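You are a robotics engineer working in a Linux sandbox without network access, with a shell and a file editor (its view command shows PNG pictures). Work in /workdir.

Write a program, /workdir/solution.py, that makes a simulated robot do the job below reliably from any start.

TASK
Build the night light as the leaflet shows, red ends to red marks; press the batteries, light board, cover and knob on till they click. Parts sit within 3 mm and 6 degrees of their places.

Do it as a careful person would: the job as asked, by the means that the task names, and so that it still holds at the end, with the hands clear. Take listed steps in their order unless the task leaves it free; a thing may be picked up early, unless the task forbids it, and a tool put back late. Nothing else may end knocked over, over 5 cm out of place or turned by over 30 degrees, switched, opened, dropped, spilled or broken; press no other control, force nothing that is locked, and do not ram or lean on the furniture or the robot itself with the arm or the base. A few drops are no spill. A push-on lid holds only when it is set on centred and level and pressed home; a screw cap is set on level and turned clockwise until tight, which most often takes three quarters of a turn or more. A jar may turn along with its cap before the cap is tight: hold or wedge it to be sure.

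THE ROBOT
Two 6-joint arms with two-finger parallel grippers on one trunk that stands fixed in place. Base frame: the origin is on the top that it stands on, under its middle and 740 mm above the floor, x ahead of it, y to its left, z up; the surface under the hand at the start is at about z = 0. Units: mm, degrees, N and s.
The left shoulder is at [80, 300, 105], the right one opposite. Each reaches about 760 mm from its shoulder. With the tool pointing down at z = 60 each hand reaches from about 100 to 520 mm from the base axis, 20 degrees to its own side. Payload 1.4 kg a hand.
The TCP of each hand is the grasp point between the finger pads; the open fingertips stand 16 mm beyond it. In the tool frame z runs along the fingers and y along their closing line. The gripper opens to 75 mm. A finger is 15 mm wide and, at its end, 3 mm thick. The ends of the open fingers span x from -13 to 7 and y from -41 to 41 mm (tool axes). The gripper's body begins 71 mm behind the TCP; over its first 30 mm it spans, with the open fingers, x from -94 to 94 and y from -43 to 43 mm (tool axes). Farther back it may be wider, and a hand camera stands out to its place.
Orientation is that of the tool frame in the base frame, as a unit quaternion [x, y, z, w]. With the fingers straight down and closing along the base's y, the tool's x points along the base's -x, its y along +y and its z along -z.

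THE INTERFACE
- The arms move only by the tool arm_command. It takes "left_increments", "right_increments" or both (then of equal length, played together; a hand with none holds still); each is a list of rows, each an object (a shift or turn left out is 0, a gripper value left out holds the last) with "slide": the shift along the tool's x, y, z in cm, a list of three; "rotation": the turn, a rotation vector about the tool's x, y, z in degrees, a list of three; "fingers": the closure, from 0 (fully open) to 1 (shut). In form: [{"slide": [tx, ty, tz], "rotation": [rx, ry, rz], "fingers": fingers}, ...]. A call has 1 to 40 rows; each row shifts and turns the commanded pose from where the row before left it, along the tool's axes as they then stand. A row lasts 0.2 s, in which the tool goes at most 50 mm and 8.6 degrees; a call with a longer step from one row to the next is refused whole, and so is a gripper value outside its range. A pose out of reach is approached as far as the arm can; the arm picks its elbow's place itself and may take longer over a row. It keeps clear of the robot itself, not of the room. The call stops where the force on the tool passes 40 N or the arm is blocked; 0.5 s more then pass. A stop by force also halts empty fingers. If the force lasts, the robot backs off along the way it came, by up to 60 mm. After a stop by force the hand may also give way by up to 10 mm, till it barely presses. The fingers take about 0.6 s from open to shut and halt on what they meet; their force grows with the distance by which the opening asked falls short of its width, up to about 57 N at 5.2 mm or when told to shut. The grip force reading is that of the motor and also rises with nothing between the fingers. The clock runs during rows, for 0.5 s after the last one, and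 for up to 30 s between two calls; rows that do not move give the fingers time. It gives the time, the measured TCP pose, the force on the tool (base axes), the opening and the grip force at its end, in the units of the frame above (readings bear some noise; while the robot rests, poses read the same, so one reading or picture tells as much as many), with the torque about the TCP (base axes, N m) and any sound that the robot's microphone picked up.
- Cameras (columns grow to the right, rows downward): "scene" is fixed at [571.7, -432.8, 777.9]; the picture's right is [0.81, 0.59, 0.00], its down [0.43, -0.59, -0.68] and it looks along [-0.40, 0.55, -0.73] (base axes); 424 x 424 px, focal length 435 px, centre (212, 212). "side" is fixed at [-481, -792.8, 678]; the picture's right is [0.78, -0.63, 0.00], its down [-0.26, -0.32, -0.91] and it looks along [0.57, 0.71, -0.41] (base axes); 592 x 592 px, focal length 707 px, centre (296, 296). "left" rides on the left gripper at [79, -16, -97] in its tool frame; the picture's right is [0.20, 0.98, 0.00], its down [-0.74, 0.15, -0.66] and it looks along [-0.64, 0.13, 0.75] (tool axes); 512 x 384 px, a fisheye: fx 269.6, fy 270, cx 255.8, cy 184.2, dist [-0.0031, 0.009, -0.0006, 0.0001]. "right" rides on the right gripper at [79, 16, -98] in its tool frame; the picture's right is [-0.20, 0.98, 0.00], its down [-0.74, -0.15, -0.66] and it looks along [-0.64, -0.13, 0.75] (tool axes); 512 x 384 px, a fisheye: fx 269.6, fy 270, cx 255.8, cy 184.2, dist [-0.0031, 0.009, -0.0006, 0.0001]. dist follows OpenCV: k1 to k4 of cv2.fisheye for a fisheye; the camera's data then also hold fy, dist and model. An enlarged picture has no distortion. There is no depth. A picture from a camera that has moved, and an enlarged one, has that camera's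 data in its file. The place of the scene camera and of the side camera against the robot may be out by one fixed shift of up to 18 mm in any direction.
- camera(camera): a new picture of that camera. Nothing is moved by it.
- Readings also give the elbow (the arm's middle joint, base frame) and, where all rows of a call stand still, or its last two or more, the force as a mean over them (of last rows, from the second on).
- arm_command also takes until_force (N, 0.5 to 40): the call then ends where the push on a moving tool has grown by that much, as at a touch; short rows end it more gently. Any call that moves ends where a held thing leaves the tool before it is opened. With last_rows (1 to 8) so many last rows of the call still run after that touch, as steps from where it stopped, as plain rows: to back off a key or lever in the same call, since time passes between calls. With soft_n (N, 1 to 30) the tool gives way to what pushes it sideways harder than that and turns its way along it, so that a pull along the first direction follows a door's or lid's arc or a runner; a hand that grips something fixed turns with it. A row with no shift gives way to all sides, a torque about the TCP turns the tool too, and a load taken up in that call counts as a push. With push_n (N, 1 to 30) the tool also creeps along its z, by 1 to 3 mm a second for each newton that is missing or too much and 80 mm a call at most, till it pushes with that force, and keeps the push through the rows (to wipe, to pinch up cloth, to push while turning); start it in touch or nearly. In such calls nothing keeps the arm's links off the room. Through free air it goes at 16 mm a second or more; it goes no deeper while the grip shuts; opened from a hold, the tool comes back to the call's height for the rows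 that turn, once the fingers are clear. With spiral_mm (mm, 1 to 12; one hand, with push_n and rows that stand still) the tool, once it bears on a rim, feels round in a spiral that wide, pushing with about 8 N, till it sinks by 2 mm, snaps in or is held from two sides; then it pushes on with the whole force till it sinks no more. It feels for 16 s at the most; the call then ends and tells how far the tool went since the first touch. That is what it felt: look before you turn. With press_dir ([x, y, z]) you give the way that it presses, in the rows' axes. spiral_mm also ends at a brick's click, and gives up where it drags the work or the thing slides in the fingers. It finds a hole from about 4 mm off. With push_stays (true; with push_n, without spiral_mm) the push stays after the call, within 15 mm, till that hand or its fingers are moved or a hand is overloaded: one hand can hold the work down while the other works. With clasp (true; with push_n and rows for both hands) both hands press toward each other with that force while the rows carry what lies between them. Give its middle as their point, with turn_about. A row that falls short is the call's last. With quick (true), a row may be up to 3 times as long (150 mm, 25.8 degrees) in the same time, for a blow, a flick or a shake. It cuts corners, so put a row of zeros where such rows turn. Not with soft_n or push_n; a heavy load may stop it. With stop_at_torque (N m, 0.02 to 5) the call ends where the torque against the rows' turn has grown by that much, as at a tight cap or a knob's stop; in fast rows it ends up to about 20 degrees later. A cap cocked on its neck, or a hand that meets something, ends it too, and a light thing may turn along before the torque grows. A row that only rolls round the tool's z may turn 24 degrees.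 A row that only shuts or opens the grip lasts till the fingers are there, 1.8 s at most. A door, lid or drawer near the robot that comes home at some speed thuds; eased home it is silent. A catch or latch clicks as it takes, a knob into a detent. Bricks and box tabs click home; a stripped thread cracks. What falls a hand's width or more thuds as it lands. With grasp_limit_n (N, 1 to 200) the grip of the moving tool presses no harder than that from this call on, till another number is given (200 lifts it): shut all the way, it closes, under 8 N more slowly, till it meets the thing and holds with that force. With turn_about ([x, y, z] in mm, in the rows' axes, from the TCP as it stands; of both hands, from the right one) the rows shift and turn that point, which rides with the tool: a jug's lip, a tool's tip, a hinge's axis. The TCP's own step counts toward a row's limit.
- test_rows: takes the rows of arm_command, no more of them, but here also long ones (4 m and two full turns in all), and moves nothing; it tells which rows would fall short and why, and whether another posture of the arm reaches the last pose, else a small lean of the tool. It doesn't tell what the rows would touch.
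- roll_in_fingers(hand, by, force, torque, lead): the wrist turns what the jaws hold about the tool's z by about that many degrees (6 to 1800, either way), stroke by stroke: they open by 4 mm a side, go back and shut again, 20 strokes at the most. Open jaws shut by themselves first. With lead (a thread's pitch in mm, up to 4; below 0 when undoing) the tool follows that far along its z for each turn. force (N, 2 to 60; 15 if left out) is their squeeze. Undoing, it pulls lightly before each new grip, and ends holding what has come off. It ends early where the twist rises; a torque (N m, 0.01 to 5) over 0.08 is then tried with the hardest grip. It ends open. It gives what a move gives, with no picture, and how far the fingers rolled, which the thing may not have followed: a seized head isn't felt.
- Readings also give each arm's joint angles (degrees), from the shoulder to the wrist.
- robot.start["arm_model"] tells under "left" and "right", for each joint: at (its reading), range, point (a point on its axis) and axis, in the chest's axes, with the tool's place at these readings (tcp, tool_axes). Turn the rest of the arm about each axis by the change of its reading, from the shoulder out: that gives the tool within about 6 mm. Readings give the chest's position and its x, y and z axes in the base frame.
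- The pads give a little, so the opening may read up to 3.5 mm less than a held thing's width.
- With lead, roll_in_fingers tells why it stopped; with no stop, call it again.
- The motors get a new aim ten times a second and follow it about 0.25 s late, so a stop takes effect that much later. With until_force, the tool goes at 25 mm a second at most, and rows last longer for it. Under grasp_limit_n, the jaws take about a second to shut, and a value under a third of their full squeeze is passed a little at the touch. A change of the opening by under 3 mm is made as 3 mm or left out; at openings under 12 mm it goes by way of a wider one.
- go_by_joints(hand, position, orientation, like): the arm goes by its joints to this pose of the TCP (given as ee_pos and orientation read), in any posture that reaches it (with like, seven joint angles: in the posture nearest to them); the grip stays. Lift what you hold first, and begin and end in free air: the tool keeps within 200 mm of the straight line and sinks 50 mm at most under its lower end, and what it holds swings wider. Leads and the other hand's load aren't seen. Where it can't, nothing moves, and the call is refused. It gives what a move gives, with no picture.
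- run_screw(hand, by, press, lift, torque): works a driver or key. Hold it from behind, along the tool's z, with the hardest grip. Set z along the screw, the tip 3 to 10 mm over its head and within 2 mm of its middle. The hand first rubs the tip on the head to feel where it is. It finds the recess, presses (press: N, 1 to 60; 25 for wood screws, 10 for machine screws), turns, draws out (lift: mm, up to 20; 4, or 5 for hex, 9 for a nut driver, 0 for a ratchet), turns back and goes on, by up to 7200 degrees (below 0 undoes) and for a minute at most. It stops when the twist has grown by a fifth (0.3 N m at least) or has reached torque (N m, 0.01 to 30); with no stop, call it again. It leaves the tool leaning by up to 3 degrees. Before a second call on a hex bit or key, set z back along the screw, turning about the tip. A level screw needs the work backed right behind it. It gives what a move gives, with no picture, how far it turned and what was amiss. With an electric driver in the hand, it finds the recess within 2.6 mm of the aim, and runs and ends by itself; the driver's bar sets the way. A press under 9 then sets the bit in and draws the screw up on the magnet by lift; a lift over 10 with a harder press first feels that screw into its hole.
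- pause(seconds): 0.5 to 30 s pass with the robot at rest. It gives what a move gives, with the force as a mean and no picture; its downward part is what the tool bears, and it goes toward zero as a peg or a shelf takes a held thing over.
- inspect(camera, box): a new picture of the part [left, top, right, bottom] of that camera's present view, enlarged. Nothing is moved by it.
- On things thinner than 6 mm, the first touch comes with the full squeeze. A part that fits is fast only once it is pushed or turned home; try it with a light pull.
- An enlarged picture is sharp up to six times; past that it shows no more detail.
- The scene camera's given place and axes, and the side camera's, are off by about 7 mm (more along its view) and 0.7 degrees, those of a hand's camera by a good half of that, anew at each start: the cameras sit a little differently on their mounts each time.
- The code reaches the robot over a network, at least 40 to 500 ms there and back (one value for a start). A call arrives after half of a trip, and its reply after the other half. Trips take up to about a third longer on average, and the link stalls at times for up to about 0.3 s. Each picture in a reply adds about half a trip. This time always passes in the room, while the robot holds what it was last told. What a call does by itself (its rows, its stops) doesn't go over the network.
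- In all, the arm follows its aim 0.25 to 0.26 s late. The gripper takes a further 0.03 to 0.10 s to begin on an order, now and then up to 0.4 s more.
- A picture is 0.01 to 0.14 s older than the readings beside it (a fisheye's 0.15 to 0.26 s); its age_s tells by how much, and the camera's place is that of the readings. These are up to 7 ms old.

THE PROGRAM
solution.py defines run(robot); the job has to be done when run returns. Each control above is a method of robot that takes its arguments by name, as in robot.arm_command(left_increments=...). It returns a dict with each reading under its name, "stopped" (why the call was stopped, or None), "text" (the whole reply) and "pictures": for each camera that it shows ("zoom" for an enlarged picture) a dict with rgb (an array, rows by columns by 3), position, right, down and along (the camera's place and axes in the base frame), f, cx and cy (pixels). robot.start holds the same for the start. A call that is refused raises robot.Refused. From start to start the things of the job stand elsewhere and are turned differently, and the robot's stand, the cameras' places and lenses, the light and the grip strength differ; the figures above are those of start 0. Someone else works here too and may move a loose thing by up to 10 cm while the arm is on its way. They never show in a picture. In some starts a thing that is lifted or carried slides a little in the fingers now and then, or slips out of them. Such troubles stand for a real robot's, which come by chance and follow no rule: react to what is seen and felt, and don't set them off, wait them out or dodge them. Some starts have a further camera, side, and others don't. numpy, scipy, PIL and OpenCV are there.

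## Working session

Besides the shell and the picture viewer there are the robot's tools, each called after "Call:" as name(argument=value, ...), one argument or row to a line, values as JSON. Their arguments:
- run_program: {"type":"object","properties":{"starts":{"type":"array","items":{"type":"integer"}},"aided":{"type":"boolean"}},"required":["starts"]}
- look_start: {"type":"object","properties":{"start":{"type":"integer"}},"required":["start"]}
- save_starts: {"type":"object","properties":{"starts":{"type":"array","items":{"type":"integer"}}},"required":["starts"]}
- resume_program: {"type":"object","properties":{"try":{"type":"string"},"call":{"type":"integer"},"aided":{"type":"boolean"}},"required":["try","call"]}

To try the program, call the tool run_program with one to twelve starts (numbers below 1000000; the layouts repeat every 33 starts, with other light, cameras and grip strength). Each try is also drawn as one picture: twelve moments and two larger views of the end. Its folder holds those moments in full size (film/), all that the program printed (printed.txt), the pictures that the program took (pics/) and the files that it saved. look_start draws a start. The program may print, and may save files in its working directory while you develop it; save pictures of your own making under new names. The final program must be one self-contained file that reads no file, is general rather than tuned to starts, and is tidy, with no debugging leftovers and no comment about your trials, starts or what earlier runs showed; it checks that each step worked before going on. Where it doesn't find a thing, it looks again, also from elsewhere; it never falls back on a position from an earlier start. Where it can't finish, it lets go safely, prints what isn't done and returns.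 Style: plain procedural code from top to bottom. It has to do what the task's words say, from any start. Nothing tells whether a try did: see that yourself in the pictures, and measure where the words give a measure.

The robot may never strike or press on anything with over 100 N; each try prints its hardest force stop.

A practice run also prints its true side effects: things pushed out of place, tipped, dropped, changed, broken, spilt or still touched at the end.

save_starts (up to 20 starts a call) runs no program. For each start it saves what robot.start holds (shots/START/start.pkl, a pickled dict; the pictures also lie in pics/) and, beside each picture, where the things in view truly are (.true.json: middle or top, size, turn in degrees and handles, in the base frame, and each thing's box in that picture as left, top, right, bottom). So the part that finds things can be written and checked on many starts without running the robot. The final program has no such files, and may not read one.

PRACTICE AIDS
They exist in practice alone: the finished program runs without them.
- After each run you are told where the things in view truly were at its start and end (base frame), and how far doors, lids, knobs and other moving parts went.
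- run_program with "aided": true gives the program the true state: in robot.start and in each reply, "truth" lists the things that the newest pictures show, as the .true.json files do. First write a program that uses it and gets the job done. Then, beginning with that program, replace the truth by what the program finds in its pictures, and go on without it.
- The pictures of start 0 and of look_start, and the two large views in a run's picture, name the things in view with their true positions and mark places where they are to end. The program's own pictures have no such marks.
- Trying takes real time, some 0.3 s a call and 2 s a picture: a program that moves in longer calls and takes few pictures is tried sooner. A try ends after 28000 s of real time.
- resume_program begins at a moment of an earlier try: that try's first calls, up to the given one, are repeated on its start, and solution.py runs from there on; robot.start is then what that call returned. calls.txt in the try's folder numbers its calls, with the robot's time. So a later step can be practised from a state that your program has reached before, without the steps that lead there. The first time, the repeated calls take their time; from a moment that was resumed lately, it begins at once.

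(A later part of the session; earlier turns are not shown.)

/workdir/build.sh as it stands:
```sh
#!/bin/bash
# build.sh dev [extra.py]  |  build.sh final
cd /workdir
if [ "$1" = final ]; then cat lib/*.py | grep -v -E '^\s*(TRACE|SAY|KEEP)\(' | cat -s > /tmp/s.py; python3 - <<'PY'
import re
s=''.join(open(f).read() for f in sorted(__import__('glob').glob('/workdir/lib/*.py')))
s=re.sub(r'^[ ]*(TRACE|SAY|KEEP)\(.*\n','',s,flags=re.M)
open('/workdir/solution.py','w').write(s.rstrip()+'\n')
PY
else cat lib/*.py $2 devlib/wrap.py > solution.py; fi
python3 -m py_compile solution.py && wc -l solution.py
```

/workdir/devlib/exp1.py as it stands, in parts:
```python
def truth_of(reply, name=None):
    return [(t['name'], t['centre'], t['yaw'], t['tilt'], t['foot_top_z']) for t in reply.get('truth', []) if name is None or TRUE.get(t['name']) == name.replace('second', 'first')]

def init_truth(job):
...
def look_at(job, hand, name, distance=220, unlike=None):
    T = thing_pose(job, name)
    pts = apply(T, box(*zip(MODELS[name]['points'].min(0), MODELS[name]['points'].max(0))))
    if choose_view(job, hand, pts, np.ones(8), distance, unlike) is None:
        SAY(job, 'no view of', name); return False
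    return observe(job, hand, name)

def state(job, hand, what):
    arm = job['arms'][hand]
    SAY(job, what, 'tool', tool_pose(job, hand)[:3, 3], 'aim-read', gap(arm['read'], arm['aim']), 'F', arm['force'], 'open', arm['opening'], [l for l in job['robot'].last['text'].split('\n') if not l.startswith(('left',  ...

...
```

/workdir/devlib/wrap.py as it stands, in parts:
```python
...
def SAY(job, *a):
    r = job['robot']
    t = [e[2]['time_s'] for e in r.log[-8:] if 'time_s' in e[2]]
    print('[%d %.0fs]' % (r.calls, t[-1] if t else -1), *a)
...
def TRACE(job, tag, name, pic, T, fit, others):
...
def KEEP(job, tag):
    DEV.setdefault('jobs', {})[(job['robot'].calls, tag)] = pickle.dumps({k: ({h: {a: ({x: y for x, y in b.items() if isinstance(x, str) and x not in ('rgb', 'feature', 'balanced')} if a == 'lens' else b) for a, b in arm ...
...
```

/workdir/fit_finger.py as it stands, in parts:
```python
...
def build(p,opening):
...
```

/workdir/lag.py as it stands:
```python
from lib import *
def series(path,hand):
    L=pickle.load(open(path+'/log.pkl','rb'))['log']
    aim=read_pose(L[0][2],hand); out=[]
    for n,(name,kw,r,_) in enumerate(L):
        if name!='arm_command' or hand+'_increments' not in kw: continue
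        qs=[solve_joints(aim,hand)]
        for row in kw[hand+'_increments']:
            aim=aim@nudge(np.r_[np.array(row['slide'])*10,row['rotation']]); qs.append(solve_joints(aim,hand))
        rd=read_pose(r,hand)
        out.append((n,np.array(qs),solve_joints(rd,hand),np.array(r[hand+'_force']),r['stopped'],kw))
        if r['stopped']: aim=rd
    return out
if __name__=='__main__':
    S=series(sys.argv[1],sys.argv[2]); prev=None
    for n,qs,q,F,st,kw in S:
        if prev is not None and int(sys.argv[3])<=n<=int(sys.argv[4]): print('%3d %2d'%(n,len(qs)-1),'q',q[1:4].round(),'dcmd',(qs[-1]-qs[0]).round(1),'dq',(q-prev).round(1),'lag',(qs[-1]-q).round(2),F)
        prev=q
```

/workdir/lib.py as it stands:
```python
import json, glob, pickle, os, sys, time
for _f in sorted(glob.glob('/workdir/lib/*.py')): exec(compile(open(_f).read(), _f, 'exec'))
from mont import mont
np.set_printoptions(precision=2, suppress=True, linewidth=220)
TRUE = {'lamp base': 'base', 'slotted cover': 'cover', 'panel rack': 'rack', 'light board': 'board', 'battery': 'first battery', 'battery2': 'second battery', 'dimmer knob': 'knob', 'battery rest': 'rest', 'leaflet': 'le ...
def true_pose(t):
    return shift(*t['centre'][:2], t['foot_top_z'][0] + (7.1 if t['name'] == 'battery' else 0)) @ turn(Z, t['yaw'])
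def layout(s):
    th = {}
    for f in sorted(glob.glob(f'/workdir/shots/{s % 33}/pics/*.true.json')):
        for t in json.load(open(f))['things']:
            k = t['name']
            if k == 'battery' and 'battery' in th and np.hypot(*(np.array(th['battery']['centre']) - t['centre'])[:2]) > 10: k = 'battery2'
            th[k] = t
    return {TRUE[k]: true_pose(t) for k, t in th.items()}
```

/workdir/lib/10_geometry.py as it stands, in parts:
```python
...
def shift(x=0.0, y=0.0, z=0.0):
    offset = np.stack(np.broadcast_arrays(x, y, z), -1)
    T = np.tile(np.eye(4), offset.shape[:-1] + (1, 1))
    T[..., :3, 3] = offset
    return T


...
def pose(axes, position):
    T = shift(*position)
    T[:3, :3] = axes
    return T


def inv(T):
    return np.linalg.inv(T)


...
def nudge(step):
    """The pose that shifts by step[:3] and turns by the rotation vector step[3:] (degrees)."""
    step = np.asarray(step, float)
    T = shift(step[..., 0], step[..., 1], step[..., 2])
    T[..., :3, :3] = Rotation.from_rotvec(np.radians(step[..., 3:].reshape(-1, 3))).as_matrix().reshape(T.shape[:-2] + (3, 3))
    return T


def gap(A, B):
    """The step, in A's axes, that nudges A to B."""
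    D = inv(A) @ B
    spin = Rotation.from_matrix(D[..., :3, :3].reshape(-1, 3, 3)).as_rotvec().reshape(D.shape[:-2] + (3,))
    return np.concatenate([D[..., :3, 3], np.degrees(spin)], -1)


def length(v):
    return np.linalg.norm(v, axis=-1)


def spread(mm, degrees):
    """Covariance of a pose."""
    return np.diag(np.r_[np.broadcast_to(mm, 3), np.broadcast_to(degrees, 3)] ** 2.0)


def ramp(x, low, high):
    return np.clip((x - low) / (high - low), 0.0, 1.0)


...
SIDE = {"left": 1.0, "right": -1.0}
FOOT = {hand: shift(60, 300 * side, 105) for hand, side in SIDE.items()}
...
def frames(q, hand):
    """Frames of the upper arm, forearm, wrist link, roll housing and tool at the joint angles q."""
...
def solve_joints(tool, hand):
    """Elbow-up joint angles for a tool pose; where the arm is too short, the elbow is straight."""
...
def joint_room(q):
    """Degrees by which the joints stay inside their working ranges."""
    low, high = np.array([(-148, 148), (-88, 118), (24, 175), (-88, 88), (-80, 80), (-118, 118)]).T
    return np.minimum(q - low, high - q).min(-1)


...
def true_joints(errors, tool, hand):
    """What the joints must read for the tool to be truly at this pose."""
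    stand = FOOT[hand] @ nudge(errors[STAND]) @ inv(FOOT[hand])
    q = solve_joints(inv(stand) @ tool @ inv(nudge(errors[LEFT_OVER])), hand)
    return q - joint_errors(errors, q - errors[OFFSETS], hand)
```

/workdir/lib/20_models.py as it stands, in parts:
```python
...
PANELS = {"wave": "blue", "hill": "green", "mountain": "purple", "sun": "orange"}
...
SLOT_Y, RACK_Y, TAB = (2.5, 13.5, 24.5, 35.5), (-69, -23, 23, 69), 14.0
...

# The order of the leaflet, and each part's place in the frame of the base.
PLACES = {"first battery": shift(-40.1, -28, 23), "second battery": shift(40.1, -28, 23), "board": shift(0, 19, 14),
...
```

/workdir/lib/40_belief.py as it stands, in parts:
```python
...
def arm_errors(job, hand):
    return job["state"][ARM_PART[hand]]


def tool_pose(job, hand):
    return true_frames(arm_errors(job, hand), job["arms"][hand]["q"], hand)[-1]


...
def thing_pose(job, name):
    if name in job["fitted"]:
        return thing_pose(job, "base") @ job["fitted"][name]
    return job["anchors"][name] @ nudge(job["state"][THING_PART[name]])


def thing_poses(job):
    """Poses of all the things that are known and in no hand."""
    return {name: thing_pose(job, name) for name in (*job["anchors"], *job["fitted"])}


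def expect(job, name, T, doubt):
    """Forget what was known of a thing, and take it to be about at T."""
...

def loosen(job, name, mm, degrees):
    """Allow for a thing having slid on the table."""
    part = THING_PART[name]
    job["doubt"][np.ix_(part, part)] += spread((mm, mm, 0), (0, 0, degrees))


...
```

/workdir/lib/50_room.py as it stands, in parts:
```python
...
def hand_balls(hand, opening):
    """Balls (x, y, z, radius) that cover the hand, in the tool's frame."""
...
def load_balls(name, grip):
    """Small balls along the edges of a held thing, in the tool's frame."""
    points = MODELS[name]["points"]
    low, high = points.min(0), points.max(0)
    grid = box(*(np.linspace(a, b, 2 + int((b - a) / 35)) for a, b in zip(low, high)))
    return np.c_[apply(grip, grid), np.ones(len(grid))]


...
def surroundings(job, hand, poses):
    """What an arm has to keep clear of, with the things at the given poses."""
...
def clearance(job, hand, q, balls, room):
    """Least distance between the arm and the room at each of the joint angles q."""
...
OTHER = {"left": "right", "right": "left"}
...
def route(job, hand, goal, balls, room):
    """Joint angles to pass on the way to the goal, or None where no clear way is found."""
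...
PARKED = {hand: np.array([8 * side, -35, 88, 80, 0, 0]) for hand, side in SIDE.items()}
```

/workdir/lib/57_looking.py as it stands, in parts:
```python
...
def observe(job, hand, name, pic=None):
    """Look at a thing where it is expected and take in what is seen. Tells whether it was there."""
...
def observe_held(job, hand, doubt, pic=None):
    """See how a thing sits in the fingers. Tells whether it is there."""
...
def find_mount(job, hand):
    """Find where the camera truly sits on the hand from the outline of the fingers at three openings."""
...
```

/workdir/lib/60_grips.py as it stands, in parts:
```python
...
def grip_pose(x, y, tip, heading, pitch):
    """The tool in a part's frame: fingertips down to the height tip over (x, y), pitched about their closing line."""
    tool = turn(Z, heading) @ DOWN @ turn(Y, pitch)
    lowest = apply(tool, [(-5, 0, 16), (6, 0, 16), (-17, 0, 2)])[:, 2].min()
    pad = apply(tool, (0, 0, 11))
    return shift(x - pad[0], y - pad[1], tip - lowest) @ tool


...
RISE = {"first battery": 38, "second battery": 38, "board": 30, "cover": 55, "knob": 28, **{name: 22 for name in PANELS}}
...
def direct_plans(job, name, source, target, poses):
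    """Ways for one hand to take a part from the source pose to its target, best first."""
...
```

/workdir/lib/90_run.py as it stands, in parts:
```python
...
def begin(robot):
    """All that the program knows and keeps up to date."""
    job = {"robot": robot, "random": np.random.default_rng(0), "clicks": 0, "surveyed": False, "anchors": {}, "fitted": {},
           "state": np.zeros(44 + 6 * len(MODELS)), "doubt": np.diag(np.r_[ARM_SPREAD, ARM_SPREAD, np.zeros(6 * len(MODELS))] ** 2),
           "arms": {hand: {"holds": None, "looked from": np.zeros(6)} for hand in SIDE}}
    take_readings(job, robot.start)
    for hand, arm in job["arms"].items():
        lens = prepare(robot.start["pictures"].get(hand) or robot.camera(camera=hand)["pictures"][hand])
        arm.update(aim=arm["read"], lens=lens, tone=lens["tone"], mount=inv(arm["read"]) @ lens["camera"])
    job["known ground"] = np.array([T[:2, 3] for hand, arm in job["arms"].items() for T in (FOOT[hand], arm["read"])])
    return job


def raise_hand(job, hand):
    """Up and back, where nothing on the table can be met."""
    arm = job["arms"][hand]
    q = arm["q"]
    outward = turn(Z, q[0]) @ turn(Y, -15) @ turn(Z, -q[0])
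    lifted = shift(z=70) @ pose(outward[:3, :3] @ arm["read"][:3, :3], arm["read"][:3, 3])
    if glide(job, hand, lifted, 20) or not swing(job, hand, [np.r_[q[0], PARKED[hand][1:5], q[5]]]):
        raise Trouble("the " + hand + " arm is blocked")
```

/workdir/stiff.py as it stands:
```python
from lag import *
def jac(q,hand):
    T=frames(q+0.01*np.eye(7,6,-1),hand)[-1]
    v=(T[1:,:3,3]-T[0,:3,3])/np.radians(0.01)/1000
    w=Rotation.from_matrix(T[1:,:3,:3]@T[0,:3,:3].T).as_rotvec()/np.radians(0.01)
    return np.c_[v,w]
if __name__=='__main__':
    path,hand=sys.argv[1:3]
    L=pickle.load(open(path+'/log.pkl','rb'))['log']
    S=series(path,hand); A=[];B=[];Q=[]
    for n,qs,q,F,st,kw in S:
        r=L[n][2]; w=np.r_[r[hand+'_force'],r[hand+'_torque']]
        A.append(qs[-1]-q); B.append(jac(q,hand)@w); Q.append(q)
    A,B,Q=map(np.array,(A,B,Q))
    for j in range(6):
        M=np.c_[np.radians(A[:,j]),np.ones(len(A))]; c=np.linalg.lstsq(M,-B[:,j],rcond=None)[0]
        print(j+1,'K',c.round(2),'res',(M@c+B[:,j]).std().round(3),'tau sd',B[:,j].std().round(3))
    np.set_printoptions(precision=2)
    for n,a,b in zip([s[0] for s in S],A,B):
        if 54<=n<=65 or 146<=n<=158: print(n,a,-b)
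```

```bash
cd /workdir; cat > lib/55_motion.py <<'EOF'
# ---------------------------------------------------------------- moving

FRICTION = 0.38
STIFFNESS = np.array([80, 80, 80, 10, 10, 10])


class Trouble(Exception):
    pass


def read_pose(reply, hand):
    return pose(Rotation.from_quat(reply[hand + "_orientation"]).as_matrix(), reply[hand + "_ee_pos"])


def take_readings(job, reply):
    for hand, arm in job["arms"].items():
        arm["read"] = read_pose(reply, hand)
        arm["q"] = solve_joints(arm["read"], hand)
        arm["opening"] = reply[hand + "_opening"]
        arm["force"] = np.array(reply.get(hand + "_mean force", reply[hand + "_force"]))
    job["clicks"] += any(sound in str(reply.get("heard")) for sound in ("snap", "click"))


def send(job, hand, joints, opening=None, **options):
    """Command the arm through these joint angles. Gives why it stopped, or None."""
    arm = job["arms"][hand]
    poses = frames(np.vstack([arm["aim"], joints]), hand)[-1]
    rows = [{"slide": (step[:3] / 10).tolist(), "rotation": step[3:].tolist()} for step in gap(poses[:-1], poses[1:]).round(6)]
    if opening is not None:
        rows[0]["fingers"] = float(np.clip(1 - opening / 75, 0, 1))
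    for k in range(0, len(rows), 40):
        reply = job["robot"].arm_command(**{hand + "_increments": rows[k:k + 40]}, **options)
        take_readings(job, reply)
        if reply["stopped"]:
            arm["aim"] = arm["q"]
            return reply["stopped"]
    arm["aim"] = joints[-1]
    return None


def learn_droop(arm, moved):
    """In free air a joint trails its aim by its droop, and by its friction in the way that it moved."""
    lag = arm["aim"] - arm["q"]
    droop = arm["droop"] + 0.6 * ramp(np.abs(moved), 0.1, 0.3) * (lag - FRICTION * np.sign(moved) - arm["droop"])
    arm["droop"] = np.clip(np.clip(droop, lag - 1.3 * FRICTION, lag + 1.3 * FRICTION), -2.5, 2.5)


def glide(job, hand, goal, stride=10.0, free=True, opening=None, **options):
    """Move the tool straight to a true pose, by at most stride mm a row."""
    arm, start = job["arms"][hand], tool_pose(job, hand)
    step, before = gap(start, goal), arm["q"]
    count = int(max(length(step[:3]) / stride, length(step[3:]) / 3)) + 1
    path = true_joints(arm_errors(job, hand), start @ nudge(step * np.arange(1, count + 1)[:, None] / count), hand)
    path += arm["droop"] + FRICTION * np.clip((path - before) / 0.15, -1, 1)
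    lead = np.linspace(arm["aim"], path[0], 2 + int(np.abs(path[0] - arm["aim"]).max() / 3))[1:-1]
    stopped = send(job, hand, np.vstack([lead, path, path[-1], path[-1]]), opening, **options)
    if free and not stopped:
        learn_droop(arm, arm["q"] - before)
    return stopped


def settle(job, hand, goal, within=0.7, point=(0, 0, 0), tries=5):
    """Steer by the readings until a point of the tool is where it is at the true pose goal."""
    for _ in range(tries):
        miss = gap(tool_pose(job, hand) @ shift(*point), goal @ shift(*point))
        SAY(job, '    settle', miss)
        if length(miss[:3]) < within and length(miss[3:]) < 0.8:
            return True
        glide(job, hand, goal)
    return False


def swing(job, hand, stops, stride=35.0, **options):
    """Move by the joints through these stops. Tells whether the arm got there."""
    arm, joints = job["arms"][hand], []
    q = arm["aim"]
    for stop in np.array(stops) + arm["droop"]:
        path = frames(np.linspace(q, stop, 41), hand)[-1]
        steps = gap(path[:-1], path[1:])
        count = int(1.5 * 40 * max(length(steps[:, :3]).max() / stride, length(steps[:, 3:]).max() / 8)) + 1
        ease = np.arange(1, count + 1) / count
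        joints += list(q + (stop - q) * (ease ** 2 * (3 - 2 * ease))[:, None])
        moved, q = stop - q, stop
    if send(job, hand, np.array(joints + joints[-1:]), **options):
        return False
    if np.abs(arm["aim"] - arm["q"]).max() > 4:
        arm["aim"] = arm["q"]
        return False
    learn_droop(arm, moved / 5)
    return True


def arm_balls(job, hand, opening=None):
    """Balls that cover a hand and what it holds."""
    arm = job["arms"][hand]
    balls = hand_balls(hand, max(arm["opening"], opening or 0))
    return np.vstack([balls, load_balls(arm["holds"], arm["grip"])]) if arm["holds"] else balls


def travel(job, hand, goal, opening=None):
    """Go round whatever is in the way to the joint angles goal. Tells whether the arm got there."""
    for _ in range(3):
        stops = route(job, hand, goal, arm_balls(job, hand, opening), surroundings(job, hand, thing_poses(job)))
        if stops and swing(job, hand, stops, 25.0 if job["arms"][hand]["holds"] else 40.0, opening=opening):
            return True
    return False


def park(job, hand):
    return length(job["arms"][hand]["q"] - PARKED[hand]) < 3 or travel(job, hand, PARKED[hand])


def set_fingers(job, hand, opening, **options):
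    send(job, hand, [job["arms"][hand]["aim"]] * 3, opening, **options)


def yielding(job, hand, force, point):
    """By how many degrees the aims of the joints must lead them to press with this force at a point of the tool."""
    places = (frames(job["arms"][hand]["q"] + 0.01 * np.eye(7, 6, -1), hand)[-1] @ shift(*point))[:, :3, 3]
    levers = (places[1:] - places[0]) / np.radians(0.01) / 1000
    return np.degrees(levers @ force / STIFFNESS)


EOF
python3 - <<'EOF'
import re
p='/workdir/lib/90_run.py'; s=open(p).read()
s=s.replace('arm.update(aim=arm["read"], lens','arm.update(aim=arm["q"], droop=np.zeros(6), lens')
s=s.replace('glide(job, hand, lifted, 20)','glide(job, hand, lifted, 20.0)')
open(p,'w').write(s)
s=open('/workdir/devlib/exp1.py').read()
head=s[:s.index('def state(')]
open('/workdir/devlib/common.py','w').write(head+'''def heard(job): return job['robot'].last.get('heard')
def state(job, hand, what):
    arm = job['arms'][hand]
    SAY(job, what, 'tool', tool_pose(job, hand)[:3, 3], 'lag', (arm['aim'] - arm['q']).round(1), 'F', arm['force'], 'open', arm['opening'], heard(job))

''')
EOF
cat > devlib/exp2.py <<'EOF'
def run(robot):
    job = begin(robot)
    for hand in SIDE:
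        raise_hand(job, hand)
    find_mount(job, 'left')
    init_truth(job)
    for name in ('base', 'cover', 'board', 'base'):
        look_at(job, 'left', name)
    hand = 'left'; arm = job['arms'][hand]
    rng = np.random.default_rng(1)
    room = surroundings(job, hand, thing_poses(job))
    for pitch, rad in ((0, 300), (-30, 430), (25, 260)):
        for _ in range(3000):
            a = rng.uniform(-60, 60); p = FOOT[hand][:2, 3] + rad * np.array([np.cos(np.radians(a)), np.sin(np.radians(a))])
            goal = grip_pose(*p, 0, a + rng.choice([0, 60, -60]), pitch)
            q = true_joints(arm_errors(job, hand), shift(z=12) @ goal, hand)
            if joint_room(q) > 8 and clearance(job, hand, q[None], hand_balls(hand, 5), room)[0] > 9 and min(length(T[:2, 3] - p) for T in thing_poses(job).values()) > 90: break
        else:
            SAY(job, 'no spot'); continue
        set_fingers(job, hand, 0)
        SAY(job, 'travel', travel(job, hand, true_joints(arm_errors(job, hand), shift(z=40) @ goal, hand)), q)
        for k in range(3):
            g = shift(*rng.uniform(-3, 3, 2), 12) @ goal
            glide(job, hand, g, 6); settle(job, hand, g, 0.3)
        glide(job, hand, goal, 3, False); state(job, hand, 'touch')
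        base = arm['aim']
        for F in ((0, 0, -4), (0, 0, -8), (0, 0, -14), (0, 0, -20), (4, 0, -20), (-4, 0, -20), (0, 4, -20), (0, -4, -20), (0, 0, -20), (0, 0, -28), (0, 0, -10)):
            aim = base + yielding(job, hand, np.array(F), (0, 0, 15))
            n = 2 + int(np.abs(aim - arm['aim']).max() / 2)
            stop = send(job, hand, np.vstack([np.linspace(arm['aim'], aim, n)[1:]] + [aim] * 5))
            state(job, hand, str(F) + str(stop))
            if stop: break
        glide(job, hand, shift(z=40) @ goal)
EOF
cat devlib/common.py devlib/exp2.py > /tmp/e.py; ./build.sh dev /tmp/e.py
```

```text
1234 solution.py
```

Call:
run_program(
  starts=[7],
  aided=true,
)

```text
start 7: the program ran to its end; ended at 240 s after 117 calls; force stops 0; side effects: none; picture: runs/010_start7/film.png
truly, at the start (base frame, mm): lamp base middle [277.0, 158.0, 27.0], turned 91.0 degrees; wave panel middle [257.0, -100.0, 31.0], turned -73.0 degrees; hill panel middle [301.0, -87.0, 43.0], turned -73.0 degrees; mountain panel middle [345.0, -73.0, 56.0], turned -73.0 degrees; sun panel middle [388.0, -61.0, 70.0], turned -73.0 degrees; battery middle [367.0, 505.0, 7.0], turned 147.0 degrees; battery middle [166.0, 608.0, 7.0], turned -7.0 degrees; light board middle [433.0, 541.0, 8.0], turned 102.0 degrees; slotted cover middle [199.0, 392.0, 22.0], turned -101.0 degrees; dimmer knob middle [401.0, 341.0, 9.0], turned 17.0 degrees; battery rest middle [260.0, 530.0, 7.0], turned 0.0 degrees; panel rack middle [323.0, -80.0, 10.0], turned -73.0 degrees
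truly, at the end (base frame, mm): lamp base middle [277.0, 158.0, 27.0], turned 91.0 degrees; wave panel middle [257.0, -100.0, 31.0], turned -73.0 degrees; hill panel middle [301.0, -87.0, 43.0], turned -73.0 degrees; mountain panel middle [345.0, -73.0, 56.0], turned -73.0 degrees; sun panel middle [388.0, -61.0, 70.0], turned -73.0 degrees; battery middle [367.0, 505.0, 7.0], turned 147.0 degrees; battery middle [166.0, 608.0, 7.0], turned -7.0 degrees; light board middle [433.0, 541.0, 8.0], turned 102.0 degrees; slotted cover middle [199.0, 392.0, 22.0], turned -101.0 degrees; dimmer knob middle [401.0, 341.0, 9.0], turned 17.0 degrees; battery rest middle [260.0, 530.0, 7.0], turned 0.0 degrees; leaflet middle [612.0, 238.0, 133.0], turned -95.0 degrees; panel rack middle [323.0, -80.0, 10.0], turned -73.0 degrees
3] F [ 1.1 -0.8 24.9] open 0.0 None
[83 170s] (0, 0, -10)None tool [458.1 149.1  14. ] lag [-0.1  2.9  2.5  1.8  1.7  0. ] F [ 0.4 -0.6 10.4] open 0.0 None
[86 179s] travel True [ 12.9  22.6 108.3  64.1 -17.2  38.9]
[87 182s]     settle [ 1.2  0.1  0.8  0.1  0.2 -0.2]
[88 183s]     settle [-1.9 -0.7 -0.6 -0.1 -0.3  0.2]
[89 185s]     settle [ 1.9  0.8  0.1  0.1  0.4 -0. ]
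[90 186s]     settle [-1.4 -1.6  0.2  0.1 -0.1  0. ]
[91 188s]     settle [ 1.5  2.2 -0.7  0.   0.2  0.3]
[93 191s]     settle [ 0.  -1.5  0.7 -0.   0.3  0.4]
[94 192s]     settle [-0.2  1.4 -0.2  0.3 -0.5 -0.4]
[95 194s]     settle [-0.  -1.1  0.3 -0.1  0.4  0.4]
[96 195s]     settle [ 0.3  1.4  0.3  0.2 -0.3 -0.1]
[97 197s]     settle [ 0.7 -1.7  0.5 -0.1  0.5 -0.3]
[99 200s]     settle [ 1.2  0.1  0.4 -0.1  0.5 -0.2]
[100 201s]     settle [-1.6  0.4  0.5 -0.1 -0.3  0.3]
[101 202s]     settle [ 1.4 -0.7 -0.2  0.1  0.2 -0.5]
[102 204s]     settle [-1.6 -0.2 -0.2  0.1 -0.3  0.4]
[103 206s]     settle [ 2.8 -0.4  1.7  0.1  0.7 -0.5]
[105 209s] touch tool [289.9 427.   18.1] lag [-0.3  0.6  0.5 -1.   0.3 -0.2] F [-0.1  0.5  3.3] open 0.0 None
[106 212s] (0, 0, -4)None tool [290.4 426.2  17. ] lag [-0.3  1.   1.  -3.1  1.8 -0.1] F [-0.4  0.3  5.8] open 0.0 None
[107 214s] (0, 0, -8)None tool [291.4 425.9  16.1] lag [-0.3  1.7  1.3 -5.   3.4 -0.2] F [0.1 0.6 9.6] open 0.0 None
[108 216s] (0, 0, -14)None tool [291.4 425.7  14.8] lag [-0.3  2.6  1.7 -7.9  5.8 -0.3] F [ 0.8  0.9 15.3] open 0.0 None
[109 218s] (0, 0, -20)None tool [291.4 425.9  14.2] lag [ -0.4   3.5   2.3 -11.    8.3  -0.4] F [ 0.4  0.2 20.7] open 0.0 None
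[110 221s] (4, 0, -20)None tool [292.7 424.8  13.9] lag [ -0.5   3.4   1.1 -15.6   8.5   0.1] F [-5.4  0.  19.4] open 0.0 None
[111 224s] (-4, 0, -20)None tool [290.3 426.4  14.6] lag [-0.   3.7  3.2 -5.9  8.3 -0.5] F [ 4.7  1.7 19.4] open 0.0 None
[112 227s] (0, 4, -20)None tool [291.6 427.1  14.4] lag [  0.3   3.3   2.  -12.2   5.2   0.6] F [ 0.6 -3.  19.8] open 0.0 None
[113 229s] (0, -4, -20)None tool [291.5 424.   14.4] lag [-0.7  3.6  2.4 -9.9 12.3 -0.9] F [ 1.4  4.9 19.9] open 0.0 None
[114 232s] (0, 0, -20)None tool [291.6 425.6  14.2] lag [ -0.2   3.5   2.1 -10.9   8.5  -0.2] F [ 0.6 -0.1 20.1] open 0.0 None
[115 234s] (0, 0, -28)None tool [291.7 425.4  12.9] lag [ -0.2   4.8   2.8 -14.8  11.9  -0.3] F [ 1.2  0.5 27.6] open 0.0 None
[116 237s] (0, 0, -10)None tool [291.  426.7  16. ] lag [-0.3  2.   1.4 -5.9  4.5 -0.1] F [ 2.   0.1 11. ] open 0.0 None
calls 117 cpu 2
```

```bash
cd /workdir; grep -v settle runs/010_start7/printed.txt | cut -c1-150 | sed -n '9,40p'; python3 lag.py runs/010_start7 left 84 104 | sed 's/  */ /g' | cut -c1-150
```

```text
[39 80s] touch tool [356.3 252.5  14.7] lag [ 0.2  0.4  0.3 -0.3  0.3 -0.1] F [ 0.3 -0.4  2.6] open 0.0 None
[40 82s] (0, 0, -4)None tool [356.2 252.5  14.3] lag [ 0.1  1.1  0.9 -1.   0.2  0.1] F [-0.7 -0.3  5. ] open 0.0 None
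[41 84s] (0, 0, -8)None tool [356.2 252.7  13.7] lag [-0.   1.9  1.4 -1.5 -0.1 -0.1] F [ 0.8 -0.8 10.2] open 0.0 None
[42 86s] (0, 0, -14)None tool [356.  252.8  12.9] lag [-0.   3.1  2.1 -2.2 -0.2  0. ] F [ 1.5 -1.  14.7] open 0.0 None
[43 88s] (0, 0, -20)None tool [356.2 252.4  12.2] lag [ 0.   4.2  2.9 -3.  -0.3 -0. ] F [ 2.6 -0.7 20.6] open 0.0 None
[44 91s] (4, 0, -20)None tool [357.2 253.1  12.1] lag [ 0.1  3.9  1.9 -8.6 -1.   0.1] F [-3.4 -0.7 18.9] open 0.0 None
[45 94s] (-4, 0, -20)None tool [352.9 252.3  11.8] lag [-0.2  4.3  3.9  2.3  0.1 -0.2] F [ 4.3 -0.7 18.4] open 0.0 None
[46 96s] (0, 4, -20)None tool [356.1 254.3  12.1] lag [ 0.7  4.1  3.  -2.6 -4.3  0.9] F [ 0.6 -4.5 18.9] open 0.0 None
[47 99s] (0, -4, -20)None tool [355.9 249.7  12.2] lag [-0.7  4.1  2.8 -4.1  3.2 -0.9] F [ 1.3  2.8 18.8] open 0.0 None
[48 102s] (0, 0, -20)None tool [356.2 252.6  12.2] lag [-0.1  4.   3.1 -3.3 -0.7  0.1] F [ 1.5 -1.  19.4] open 0.0 None
[49 104s] (0, 0, -28)None tool [354.5 253.   10.4] lag [-0.1  5.5  3.9 -4.5 -0.7  0.1] F [ 1.4 -0.3 26. ] open 0.0 None
[50 106s] (0, 0, -10)None tool [356.2 252.3  13.3] lag [-0.   2.1  1.7 -1.9 -0.3  0. ] F [ 0.7 -0.4 10.1] open 0.0 None
[53 114s] travel True [-27.8  26.5  93.3  43.8 -27.  -65.6]
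[72 144s] touch tool [459.6 150.3  16.5] lag [-0.1  0.5  0.2 -0.3 -0.4 -0.2] F [ 0.3 -0.7  0.8] open 0.0 None
[73 146s] (0, 0, -4)None tool [458.7 149.4  15.5] lag [ 0.   1.5  1.1  0.7  0.6 -0. ] F [-1.3  1.   4.5] open 0.0 None
[74 148s] (0, 0, -8)None tool [458.3 149.5  14.4] lag [-0.1  2.6  1.7  2.1  1.4 -0. ] F [ 0.1 -0.9  9.1] open 0.0 None
[75 150s] (0, 0, -14)None tool [456.9 149.4  12.6] lag [-0.1  4.1  3.2  3.5  2.7  0.2] F [-0.1 -0.1 13.4] open 0.0 None
[76 152s] (0, 0, -20)None tool [455.8 149.4  11.1] lag [-0.1  5.8  4.1  5.2  3.9  0.1] F [ 0.1 -0.4 18.8] open 0.0 None
[77 155s] (4, 0, -20)None tool [458.4 149.4  11.8] lag [ 0.3  5.6  3.2  0.6  2.5 -0.4] F [-2.7 -0.8 19.1] open 0.0 None
[78 158s] (-4, 0, -20)None tool [452.5 148.6   9. ] lag [-0.3  6.   4.7 10.3  5.4  0.9] F [ 3.2 -0.8 18.7] open 0.0 None
[79 160s] (0, 4, -20)None tool [455.  152.2  10.2] lag [1.  5.8 4.4 7.2 0.5 0.8] F [-0.5 -4.  18.8] open 0.0 None
[80 163s] (0, -4, -20)None tool [456.4 145.5  11.4] lag [-0.8  5.5  3.9  2.4  7.7 -0.6] F [-0.3  3.2 19.1] open 0.0 None
[81 166s] (0, 0, -20)None tool [455.6 149.1  11.2] lag [-0.   5.7  4.4  4.9  3.8  0.3] F [ 0.8 -0.5 18.3] open 0.0 None
[82 168s] (0, 0, -28)None tool [452.8 150.1   5.2] lag [-0.   7.4  5.5  7.1  5.7  0.3] F [ 1.1 -0.8 24.9] open 0.0 None
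[83 170s] (0, 0, -10)None tool [458.1 149.1  14. ] lag [-0.1  2.9  2.5  1.8  1.7  0. ] F [ 0.4 -0.6 10.4] open 0.0 None
[86 179s] travel True [ 12.9  22.6 108.3  64.1 -17.2  38.9]
[105 209s] touch tool [289.9 427.   18.1] lag [-0.3  0.6  0.5 -1.   0.3 -0.2] F [-0.1  0.5  3.3] open 0.0 None
[106 212s] (0, 0, -4)None tool [290.4 426.2  17. ] lag [-0.3  1.   1.  -3.1  1.8 -0.1] F [-0.4  0.3  5.8] open 0.0 None
[107 214s] (0, 0, -8)None tool [291.4 425.9  16.1] lag [-0.3  1.7  1.3 -5.   3.4 -0.2] F [0.1 0.6 9.6] open 0.0 None
[108 216s] (0, 0, -14)None tool [291.4 425.7  14.8] lag [-0.3  2.6  1.7 -7.9  5.8 -0.3] F [ 0.8  0.9 15.3] open 0.0 None
[109 218s] (0, 0, -20)None tool [291.4 425.9  14.2] lag [ -0.4   3.5   2.3 -11.    8.3  -0.4] F [ 0.4  0.2 20.7] open 0.0 None
[110 221s] (4, 0, -20)None tool [292.7 424.8  13.9] lag [ -0.5   3.4   1.1 -15.6   8.5   0.1] F [-5.4  0.  19.4] open 0.0 None
 84 8 q [25. 88. 50.] dcmd [-0.7 -6.1 -8.7 6.4 -2.4 -0.8] dq [-0.6 -2.3 -6.5 8.5 -0.8 -0.6] lag [-0.12 -0.88 0.2 -0.18 0.02 -0.13] [ 0.1 0.1 -1.4]
 85 3 q [25. 88. 50.] dcmd [0. 0. 0. 0. 0. 0.] dq [-0. 0. -0. 0. -0. -0.] lag [-0.11 -0.89 0.24 -0.21 0.02 -0.12] [ 0.3 0.3 -1.1]
 86 20 q [ 19. 105. 70.] dcmd [ 41.2 -4.9 16.6 19.9 10.5 105. ] dq [ 41.1 -6. 16.4 19.8 10.2 104.7] lag [ 0.03 0.18 0.39 -0.06 0.36 0.17] [ 0.6 -0.2 1
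 87 7 q [ 22. 109. 64.] dcmd [-0.4 2.8 3.9 -6.5 0.2 0.2] dq [-0.2 2.9 3.6 -5.7 0.3 0.1] lag [-0.08 0.14 0.66 -0.82 0.32 0.18] [-0.4 0.3 0.1]
 88 3 q [ 22. 109. 64.] dcmd [ 0.7 -0.3 -0. 0.4 -0.7 -0.4] dq [ 0.5 0.1 0.1 0.2 -0.3 -0. ] lag [ 0.1 -0.22 0.54 -0.59 -0.11 -0.2 ] [ 0.1 -0.5 1.2]
 89 3 q [ 22. 109. 64.] dcmd [-1. -0.2 -0.3 -0.5 0.8 0. ] dq [-0.6 -0.2 0.1 -0.5 0.4 -0.1] lag [-0.26 -0.24 0.08 -0.56 0.29 -0.05] [-0.6 0.3 -0.1]
 90 3 q [ 22. 109. 64.] dcmd [ 0.9 0.6 -0.4 1. -0.9 0.4] dq [ 0.6 0.1 -0.2 0.4 -0.4 0.4] lag [ 0.07 0.25 -0.12 0. -0.18 -0.07] [ 0.2 -0.7 -0.3]
 91 3 q [ 22. 109. 64.] dcmd [-1. -0.2 0.6 -0.6 0.9 -0.9] dq [-0.7 0. 0.4 -0.4 0.4 -0.9] lag [-0.21 0.1 0.08 -0.2 0.29 -0.07] [ 0.3 0.2 -0.5]
 92 3 q [ 22. 108. 64.] dcmd [ 1. -0. -0.9 0.9 -0.9 1.1] dq [ 0.6 -0.1 -0.6 0.7 -0.4 0.9] lag [ 0.2 0.19 -0.21 -0.01 -0.18 0.14] [ 0.9 -0.7 0.3]
 93 3 q [ 23. 107. 64.] dcmd [ 0.1 1.1 -1.1 -0.4 0.6 -0.2] dq [ 0.4 1. -1.4 -0. 0.2 -0. ] lag [-0.11 0.25 0.01 -0.39 0.22 -0.05] [-0.9 -0.5 -1.1]
 94 3 q [ 23. 108. 64.] dcmd [-0.9 -0.3 1. 0. -0.7 0.1] dq [-0.7 -0. 0.7 -0.1 -0.5 -0. ] lag [-0.27 -0.03 0.26 -0.3 0.08 0.04] [1.5 0.2 0.2]
 95 3 q [ 23. 107. 64.] dcmd [ 1. 0.1 -1. 0.2 1. 0.1] dq [ 0.8 0. -0.6 0. 0.6 0.1] lag [-0.01 0.04 -0.12 -0.15 0.44 0.05] [-0.5 0.4 0.1]
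 96 3 q [ 23. 107. 64.] dcmd [-1. -0.1 0.9 -0. -0.9 -0.2] dq [-0.7 0.1 0.3 0.1 -0.4 -0.4] lag [-0.24 -0.1 0.43 -0.32 -0.02 0.24] [0.2 0.6 0. ]
 97 3 q [ 23. 107. 64.] dcmd [ 1. -0.2 -0.7 -0.4 0.9 0.8] dq [ 0.7 -0.1 -0.4 -0.2 0.5 1. ] lag [ 0.1 -0.17 0.08 -0.5 0.35 0.03] [ 0. -0.9 0. ]
 98 3 q [ 23. 108. 64.] dcmd [-0.9 0.2 0.9 0.6 -0.9 -1.2] dq [-0.6 -0. 0.8 0.2 -0.4 -1. ] lag [-0.27 0.07 0.18 -0.09 -0.16 -0.18] [-1.3 0.9 0.5]
 99 3 q [ 23. 108. 64.] dcmd [-0. -0.9 -0. -0.8 1. -0. ] dq [-0.1 -0.5 0. -0.3 0.6 0.2] lag [-0.18 -0.36 0.1 -0.54 0.19 -0.39] [ 0.5 0.1 -0.3]
100 3 q [ 23. 108. 65.] dcmd [ 0.3 0.9 -0.1 0.8 -1. -0.3] dq [ 0.1 0.1 -0.1 0.6 -0.5 -0.6] lag [-0.03 0.37 0.1 -0.24 -0.32 -0.15] [-0.8 -0.3 1. ]
101 3 q [ 23. 108. 64.] dcmd [-0.4 -0.3 0.2 -1. 0.7 1. ] dq [-0.2 0.1 0. -0.6 0.2 0.9] lag [-0.25 -0.03 0.24 -0.62 0.16 -0.06] [ 0.3 -0.1 0.4]
102 3 q [ 23. 108. 64.] dcmd [ 0.5 -0.3 -0.1 0.9 -0.7 -1.1] dq [ 0.2 -0.1 0.1 0.4 -0.4 -0.9] lag [ 0.04 -0.27 0.08 -0.08 -0.07 -0.29] [ 0.6 -1. -0.6]
103 3 q [ 23. 108. 64.] dcmd [-0.6 0.2 -0.3 -0.8 0.9 0.9] dq [-0.3 -0.1 -0.4 -0.2 0.8 0.8] lag [-0.22 0.06 0.2 -0.66 0.06 -0.12] [ 2.9 0.8 -1. ]
104 3 q [ 23. 108. 64.] dcmd [ 0.9 0.3 0.9 0.6 -1. -1. ] dq [ 0.5 0.2 0.8 0. -0.9 -0.9] lag [ 0.15 0.22 0.22 -0.08 -0.04 -0.23] [ 0.2 -0.1 0.2]
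```

```bash
cd /workdir; python3 - <<'EOF'
from lag import *
for run in ('009','010'):
    S=series('runs/%s_start7'%run,'left'); prev=None
    for n,qs,q,F,st,kw in S:
        d=qs[-1]-qs[max(0,len(qs)-8)]
        if np.abs(qs[-1]-qs[0]).max()>15 and len(qs)>12: print(run,n,len(qs),np.sign(d).astype(int),(qs[-1]-q).round(2),q.round())
# small moves: lag against direction and size of the move
S=series('runs/010_start7','left')
for j in range(6):
    rows=[]
    for a,b in zip(S,S[1:]):
        if len(b[1])==4 and abs(b[3][2])<2 and abs(a[3][2])<2 and 'fingers' not in b[5]['left_increments'][0]:
            rows.append((b[1][-1][j]-b[1][0][j], b[2][j]-a[2][j], (a[1][-1]-a[2])[j], (b[1][-1]-b[2])[j]))
    R=np.array(rows); c=np.linalg.lstsq(np.c_[R[:,0],R[:,2],np.ones(len(R))],R[:,1],rcond=None)[0]
    big=np.abs(R[:,1])>0.3
    print('J',j+1,len(R),'lin',c,'res %.2f'%(np.c_[R[:,0],R[:,2],np.ones(len(R))]@c-R[:,1]).std(),'lag+ %.2f sd %.2f lag- %.2f sd %.2f'%(R[R[:,1]>0.25,3].mean(),R[R[:,1]>0.25,3].std(),R[R[:,1]<-0.25,3].mean(),R[R[:,1]<-0.25,3].std()))
EOF
```

```text
009 2 13 [ 0 -1  1  1  1 -1] [ 0.29 -0.09  0.15  0.21  0.06  0.14] [ 62. -35.  88.  80.  -0.  62.]
009 17 22 [-1  1  1 -1  1 -1] [-0.15 -0.15  0.61 -0.5   0.3   0.02] [-29. -14. 110.  63.  11.  17.]
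009 19 37 [ 1  1  1  1  1 -1] [-0.03 -0.28  0.43  0.23  0.14 -0.18] [ 68. -11. 113.  75.  19. -66.]
009 23 15 [-1 -1  1  1 -1 -1] [-0.31 -0.2   0.38  0.08 -0.22  0.04] [  11.  -20.  116.   73.   14. -109.]
009 25 31 [ 1  1 -1 -1 -1  1] [ 0.03  0.41 -0.18 -0.38 -0.21  0.32] [28. 24. 90. 63. -0. 60.]
009 36 35 [-1  1  1  1  1 -1] [-0.35  0.05  0.1   0.14  0.14 -0.25] [-43.  15. 101.  63.   2.  45.]
009 67 34 [ 1  1  1  1 -1  1] [ 0.5   0.06  0.68 -0.12  0.01  0.31] [ 65.  15. 104.  56.  -2.  71.]
009 82 41 [-1 -1  1  1  1 -1] [-0.35 -0.41  0.45  0.3   0.22 -0.42] [ -13.   -8.  124.   59.   -1. -106.]
009 113 34 [ 1  1 -1  1  1  1] [ 0.18 -0.17  0.95 -0.62  0.02  0.5 ] [ 27.  35.  77.  65.  -1. 104.]
009 128 41 [-1 -1  1  1 -1 -1] [-0.59 -0.5   0.64 -0.05 -0.17 -0.46] [-35. -10. 117.  66. -10.  57.]
010 2 13 [-1 -1  1  1  1 -1] [ 0.22 -0.28  0.33  0.15  0.01 -0.09] [ 62. -35.  88.  80.  -0.  62.]
010 11 22 [-1  1  1 -1  1 -1] [-0.15  0.15  0.52 -0.49  0.42  0.01] [-29. -14. 110.  62.  10.  17.]
010 13 37 [ 1  1  1  1  1 -1] [ 0.5  -0.18  0.42  0.05  0.49  0.13] [ 68. -12. 113.  75.  19. -67.]
010 17 15 [-1 -1  1  1 -1 -1] [-0.24 -0.47  0.65 -0.03 -0.06 -0.08] [  11.  -20.  116.   74.   14. -109.]
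010 20 27 [-1  1 -1 -1 -1  1] [-0.25  0.39 -0.12 -0.42 -0.12  0.34] [ -9.  14. 103.  59.   0.  -2.]
010 53 14 [-1  1 -1 -1 -1 -1] [-0.33  0.1   0.15 -0.29 -0.19 -0.19] [-27.  25.  89.  50. -27. -66.]
010 86 21 [1 1 1 1 1 1] [ 0.03  0.18  0.39 -0.06  0.36  0.17] [ 13.  19. 105.  70. -17.  39.]
J 1 49 lin [0.77 0.75 0.1 ] res 0.08 lag+ 0.05 sd 0.08 lag- -0.28 sd 0.06
J 2 49 lin [0.48 0.55 0.01] res 0.10 lag+ 0.24 sd 0.05 lag- -0.34 sd 0.09
J 3 49 lin [ 0.71  0.83 -0.1 ] res 0.16 lag+ 0.23 sd 0.20 lag- -0.08 sd 0.19
J 4 49 lin [0.67 0.66 0.2 ] res 0.14 lag+ -0.10 sd 0.14 lag- -0.46 sd 0.19
J 5 49 lin [0.7  0.52 0.01] res 0.10 lag+ 0.14 sd 0.13 lag- -0.21 sd 0.13
J 6 49 lin [0.84 0.88 0.08] res 0.13 lag+ 0.01 sd 0.10 lag- -0.23 sd 0.16
```

```bash
cd /workdir
python3 - <<'EOF'
import re
def sub(p,a,b,n=1):
    s=open(p).read(); assert a in s,(p,a); open(p,'w').write(s.replace(a,b) if n==0 else s.replace(a,b,n))
sub('lib/55_motion.py','FRICTION = 0.38','FRICTION = 0.18')
sub('lib/55_motion.py','(path - before) / 0.15','(path - before) / 0.25')
sub('lib/55_motion.py','lag - 1.3 * FRICTION, lag + 1.3 * FRICTION','lag - 1.5 * FRICTION, lag + 1.5 * FRICTION')
s=open('lib/20_models.py').read()
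s=s[:s.index('# The order of the leaflet')]+'''# In the order of the leaflet: what each part goes onto, and its place there.
PLACES = {"first battery": ("base", shift(-40.1, -28, 27.6)), "second battery": ("base", shift(40.1, -28, 27.6)),
          "board": ("base", shift(0, 19, 14)), "cover": ("base", shift(0, 0, 8)), "knob": ("cover", shift(0, -28, 33)),
          **{name: ("cover", shift(0, y, 43.2 - TAB)) for name, y in zip(PANELS, SLOT_Y)}}


'''
open('lib/20_models.py','w').write(s)
sub('lib/40_belief.py','''        return thing_pose(job, "base") @ job["fitted"][name]''','''        holder, place = job["fitted"][name]
        return thing_pose(job, holder) @ place''')
sub('lib/40_belief.py','''def loosen(''','''def place_of(job, name):
    holder, place = PLACES[name]
    return thing_pose(job, holder) @ place


def loosen(''')
EOF
cat > devlib/exp3.py <<'EOF'
RIM = {"first battery": 11, "second battery": 11, "board": 4, "cover": 17, "knob": 12, **{n: 14 for n in PANELS}}
REST = {"first battery": 3.7, "second battery": 3.7, "board": 3, "cover": 3, "knob": 3, **{n: 0 for n in PANELS}}

def pick(job, plan, name):
    hand, grip = plan['hand'], plan['grip']
    arm = job['arms'][hand]
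    like = inv(thing_pose(job, name)) @ plan['source']
    opening = min(75, grip['width'] + 20)
    hover = shift(z=RISE[name]) @ thing_pose(job, name) @ like @ grip['tool']
    if not travel(job, hand, true_joints(arm_errors(job, hand), hover, hand), opening):
        SAY(job, 'no way'); return False
    for k in range(3):
        if not observe(job, hand, name): SAY(job, 'not seen')
        goal = thing_pose(job, name) @ like @ grip['tool']
        miss = gap(tool_pose(job, hand), shift(z=RISE[name]) @ goal)
        if length(miss[:3]) < 4: break
        glide(job, hand, shift(z=RISE[name]) @ goal)
    glide(job, hand, goal, 6)
    settle(job, hand, goal, 1.2)
    set_fingers(job, hand, 0)
    state(job, hand, 'closed')
    arm['holds'], arm['grip'] = name, inv(tool_pose(job, hand)) @ thing_pose(job, name) @ like
    del job['anchors'][name]
    glide(job, hand, shift(z=RISE[name]) @ goal, 6)
    observe_held(job, hand, spread(2, 3))
    SAY(job, truth_of(job['robot'].last, name), 'mine', (tool_pose(job, hand) @ arm['grip'])[:3, 3])
    return True

def put(job, plan, name):
    hand = plan['hand']; arm = job['arms'][hand]
    holder = PLACES[name][0]
    place = inv(thing_pose(job, holder)) @ plan['target']
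    def tool_at(z): return thing_pose(job, holder) @ shift(z=z) @ place @ inv(arm['grip'])
    def rel(): return gap(thing_pose(job, holder) @ place, tool_pose(job, hand) @ arm['grip'])
    if name == 'cover':
        for side in (1, -1):
            q = true_joints(arm_errors(job, hand), tool_at(RISE[name] + 10) @ shift(y=side * 105), hand)
            if joint_room(q) > 2 and clearance(job, hand, q[None], arm_balls(job, hand), surroundings(job, hand, thing_poses(job)))[0] > 5 and travel(job, hand, q):
                observe(job, hand, holder)
    if not travel(job, hand, true_joints(arm_errors(job, hand), tool_at(RISE[name]), hand)):
        SAY(job, 'no way'); return False
    observe_held(job, hand, spread(1, 1.5))
    if name != 'cover':
        observe(job, hand, holder)
    KEEP(job, 'hover ' + name)
    point = arm['grip'][:3, 3]
    for attempt in range(4):
        glide(job, hand, tool_at(RIM[name] + 3), 5)
        if name != 'cover':
            observe(job, hand, holder)
        settle(job, hand, tool_at(RIM[name] + 2), 0.6, point)
        glide(job, hand, tool_at(REST[name] - 3), 2, False)
        SAY(job, 'down', rel(), 'F', arm['force'], heard(job))
        if rel()[2] < REST[name] + 1.5: break
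    start, clicks = arm['aim'], job['clicks']
    for F in ((4,) if name in PANELS else (5, 10, 15, 20, 25, 30)):
        aim = start + yielding(job, hand, np.array([0, 0, -F]), point)
        stop = send(job, hand, np.vstack([np.linspace(arm['aim'], aim, 5)[1:]] + [aim] * 3))
        SAY(job, 'press', F, rel(), 'F', arm['force'], stop, heard(job))
        if stop or job['clicks'] > clicks: break
    send(job, hand, np.linspace(arm['aim'], start, 6)[1:])
    glide(job, hand, tool_pose(job, hand), 2, False)
    SAY(job, 'eased', rel(), 'F', arm['force'])
    set_fingers(job, hand, min(75, max(13, plan['grip']['width'] + 8)))
    arm['holds'] = None
    job['fitted'][name] = holder, place
    glide(job, hand, shift(z=RISE[name] + 10) @ tool_pose(job, hand), 8)
    if name == 'cover':
        expect(job, 'cover', thing_pose(job, 'cover'), spread((2, 2, 1), (0.5, 0.5, 1)))
        del job['anchors']['base']
        job['fitted']['base'] = 'cover', inv(place)
        holder = 'cover'
    observe(job, hand, holder)
    SAY(job, truth_of(job['robot'].last, name), truth_of(job['robot'].last, holder))
    return True

def run(robot):
    job = begin(robot)
    for hand in SIDE:
        raise_hand(job, hand)
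        find_mount(job, hand)
    init_truth(job)
    for name in ('base', 'cover', 'board', 'base'):
        look_at(job, 'left', name)
    park(job, 'left')
    for name in ('rack', 'base', 'sun'):
        look_at(job, 'right', name)
    park(job, 'right')
    for name in PLACES:
        plans = direct_plans(job, name, thing_pose(job, name), place_of(job, name), thing_poses(job))
        if not plans: SAY(job, 'no plan', name); continue
        SAY(job, '=====', name, plans[0]['hand'], plans[0]['score'], np.degrees(np.arccos(-plans[0]['grip']['tool'][2, 2])))
        park(job, OTHER[plans[0]['hand']])
        if pick(job, plans[0], name): put(job, plans[0], name)
EOF
cat devlib/common.py devlib/exp3.py > /tmp/e.py; ./build.sh dev /tmp/e.py
```

```text
1301 solution.py
```

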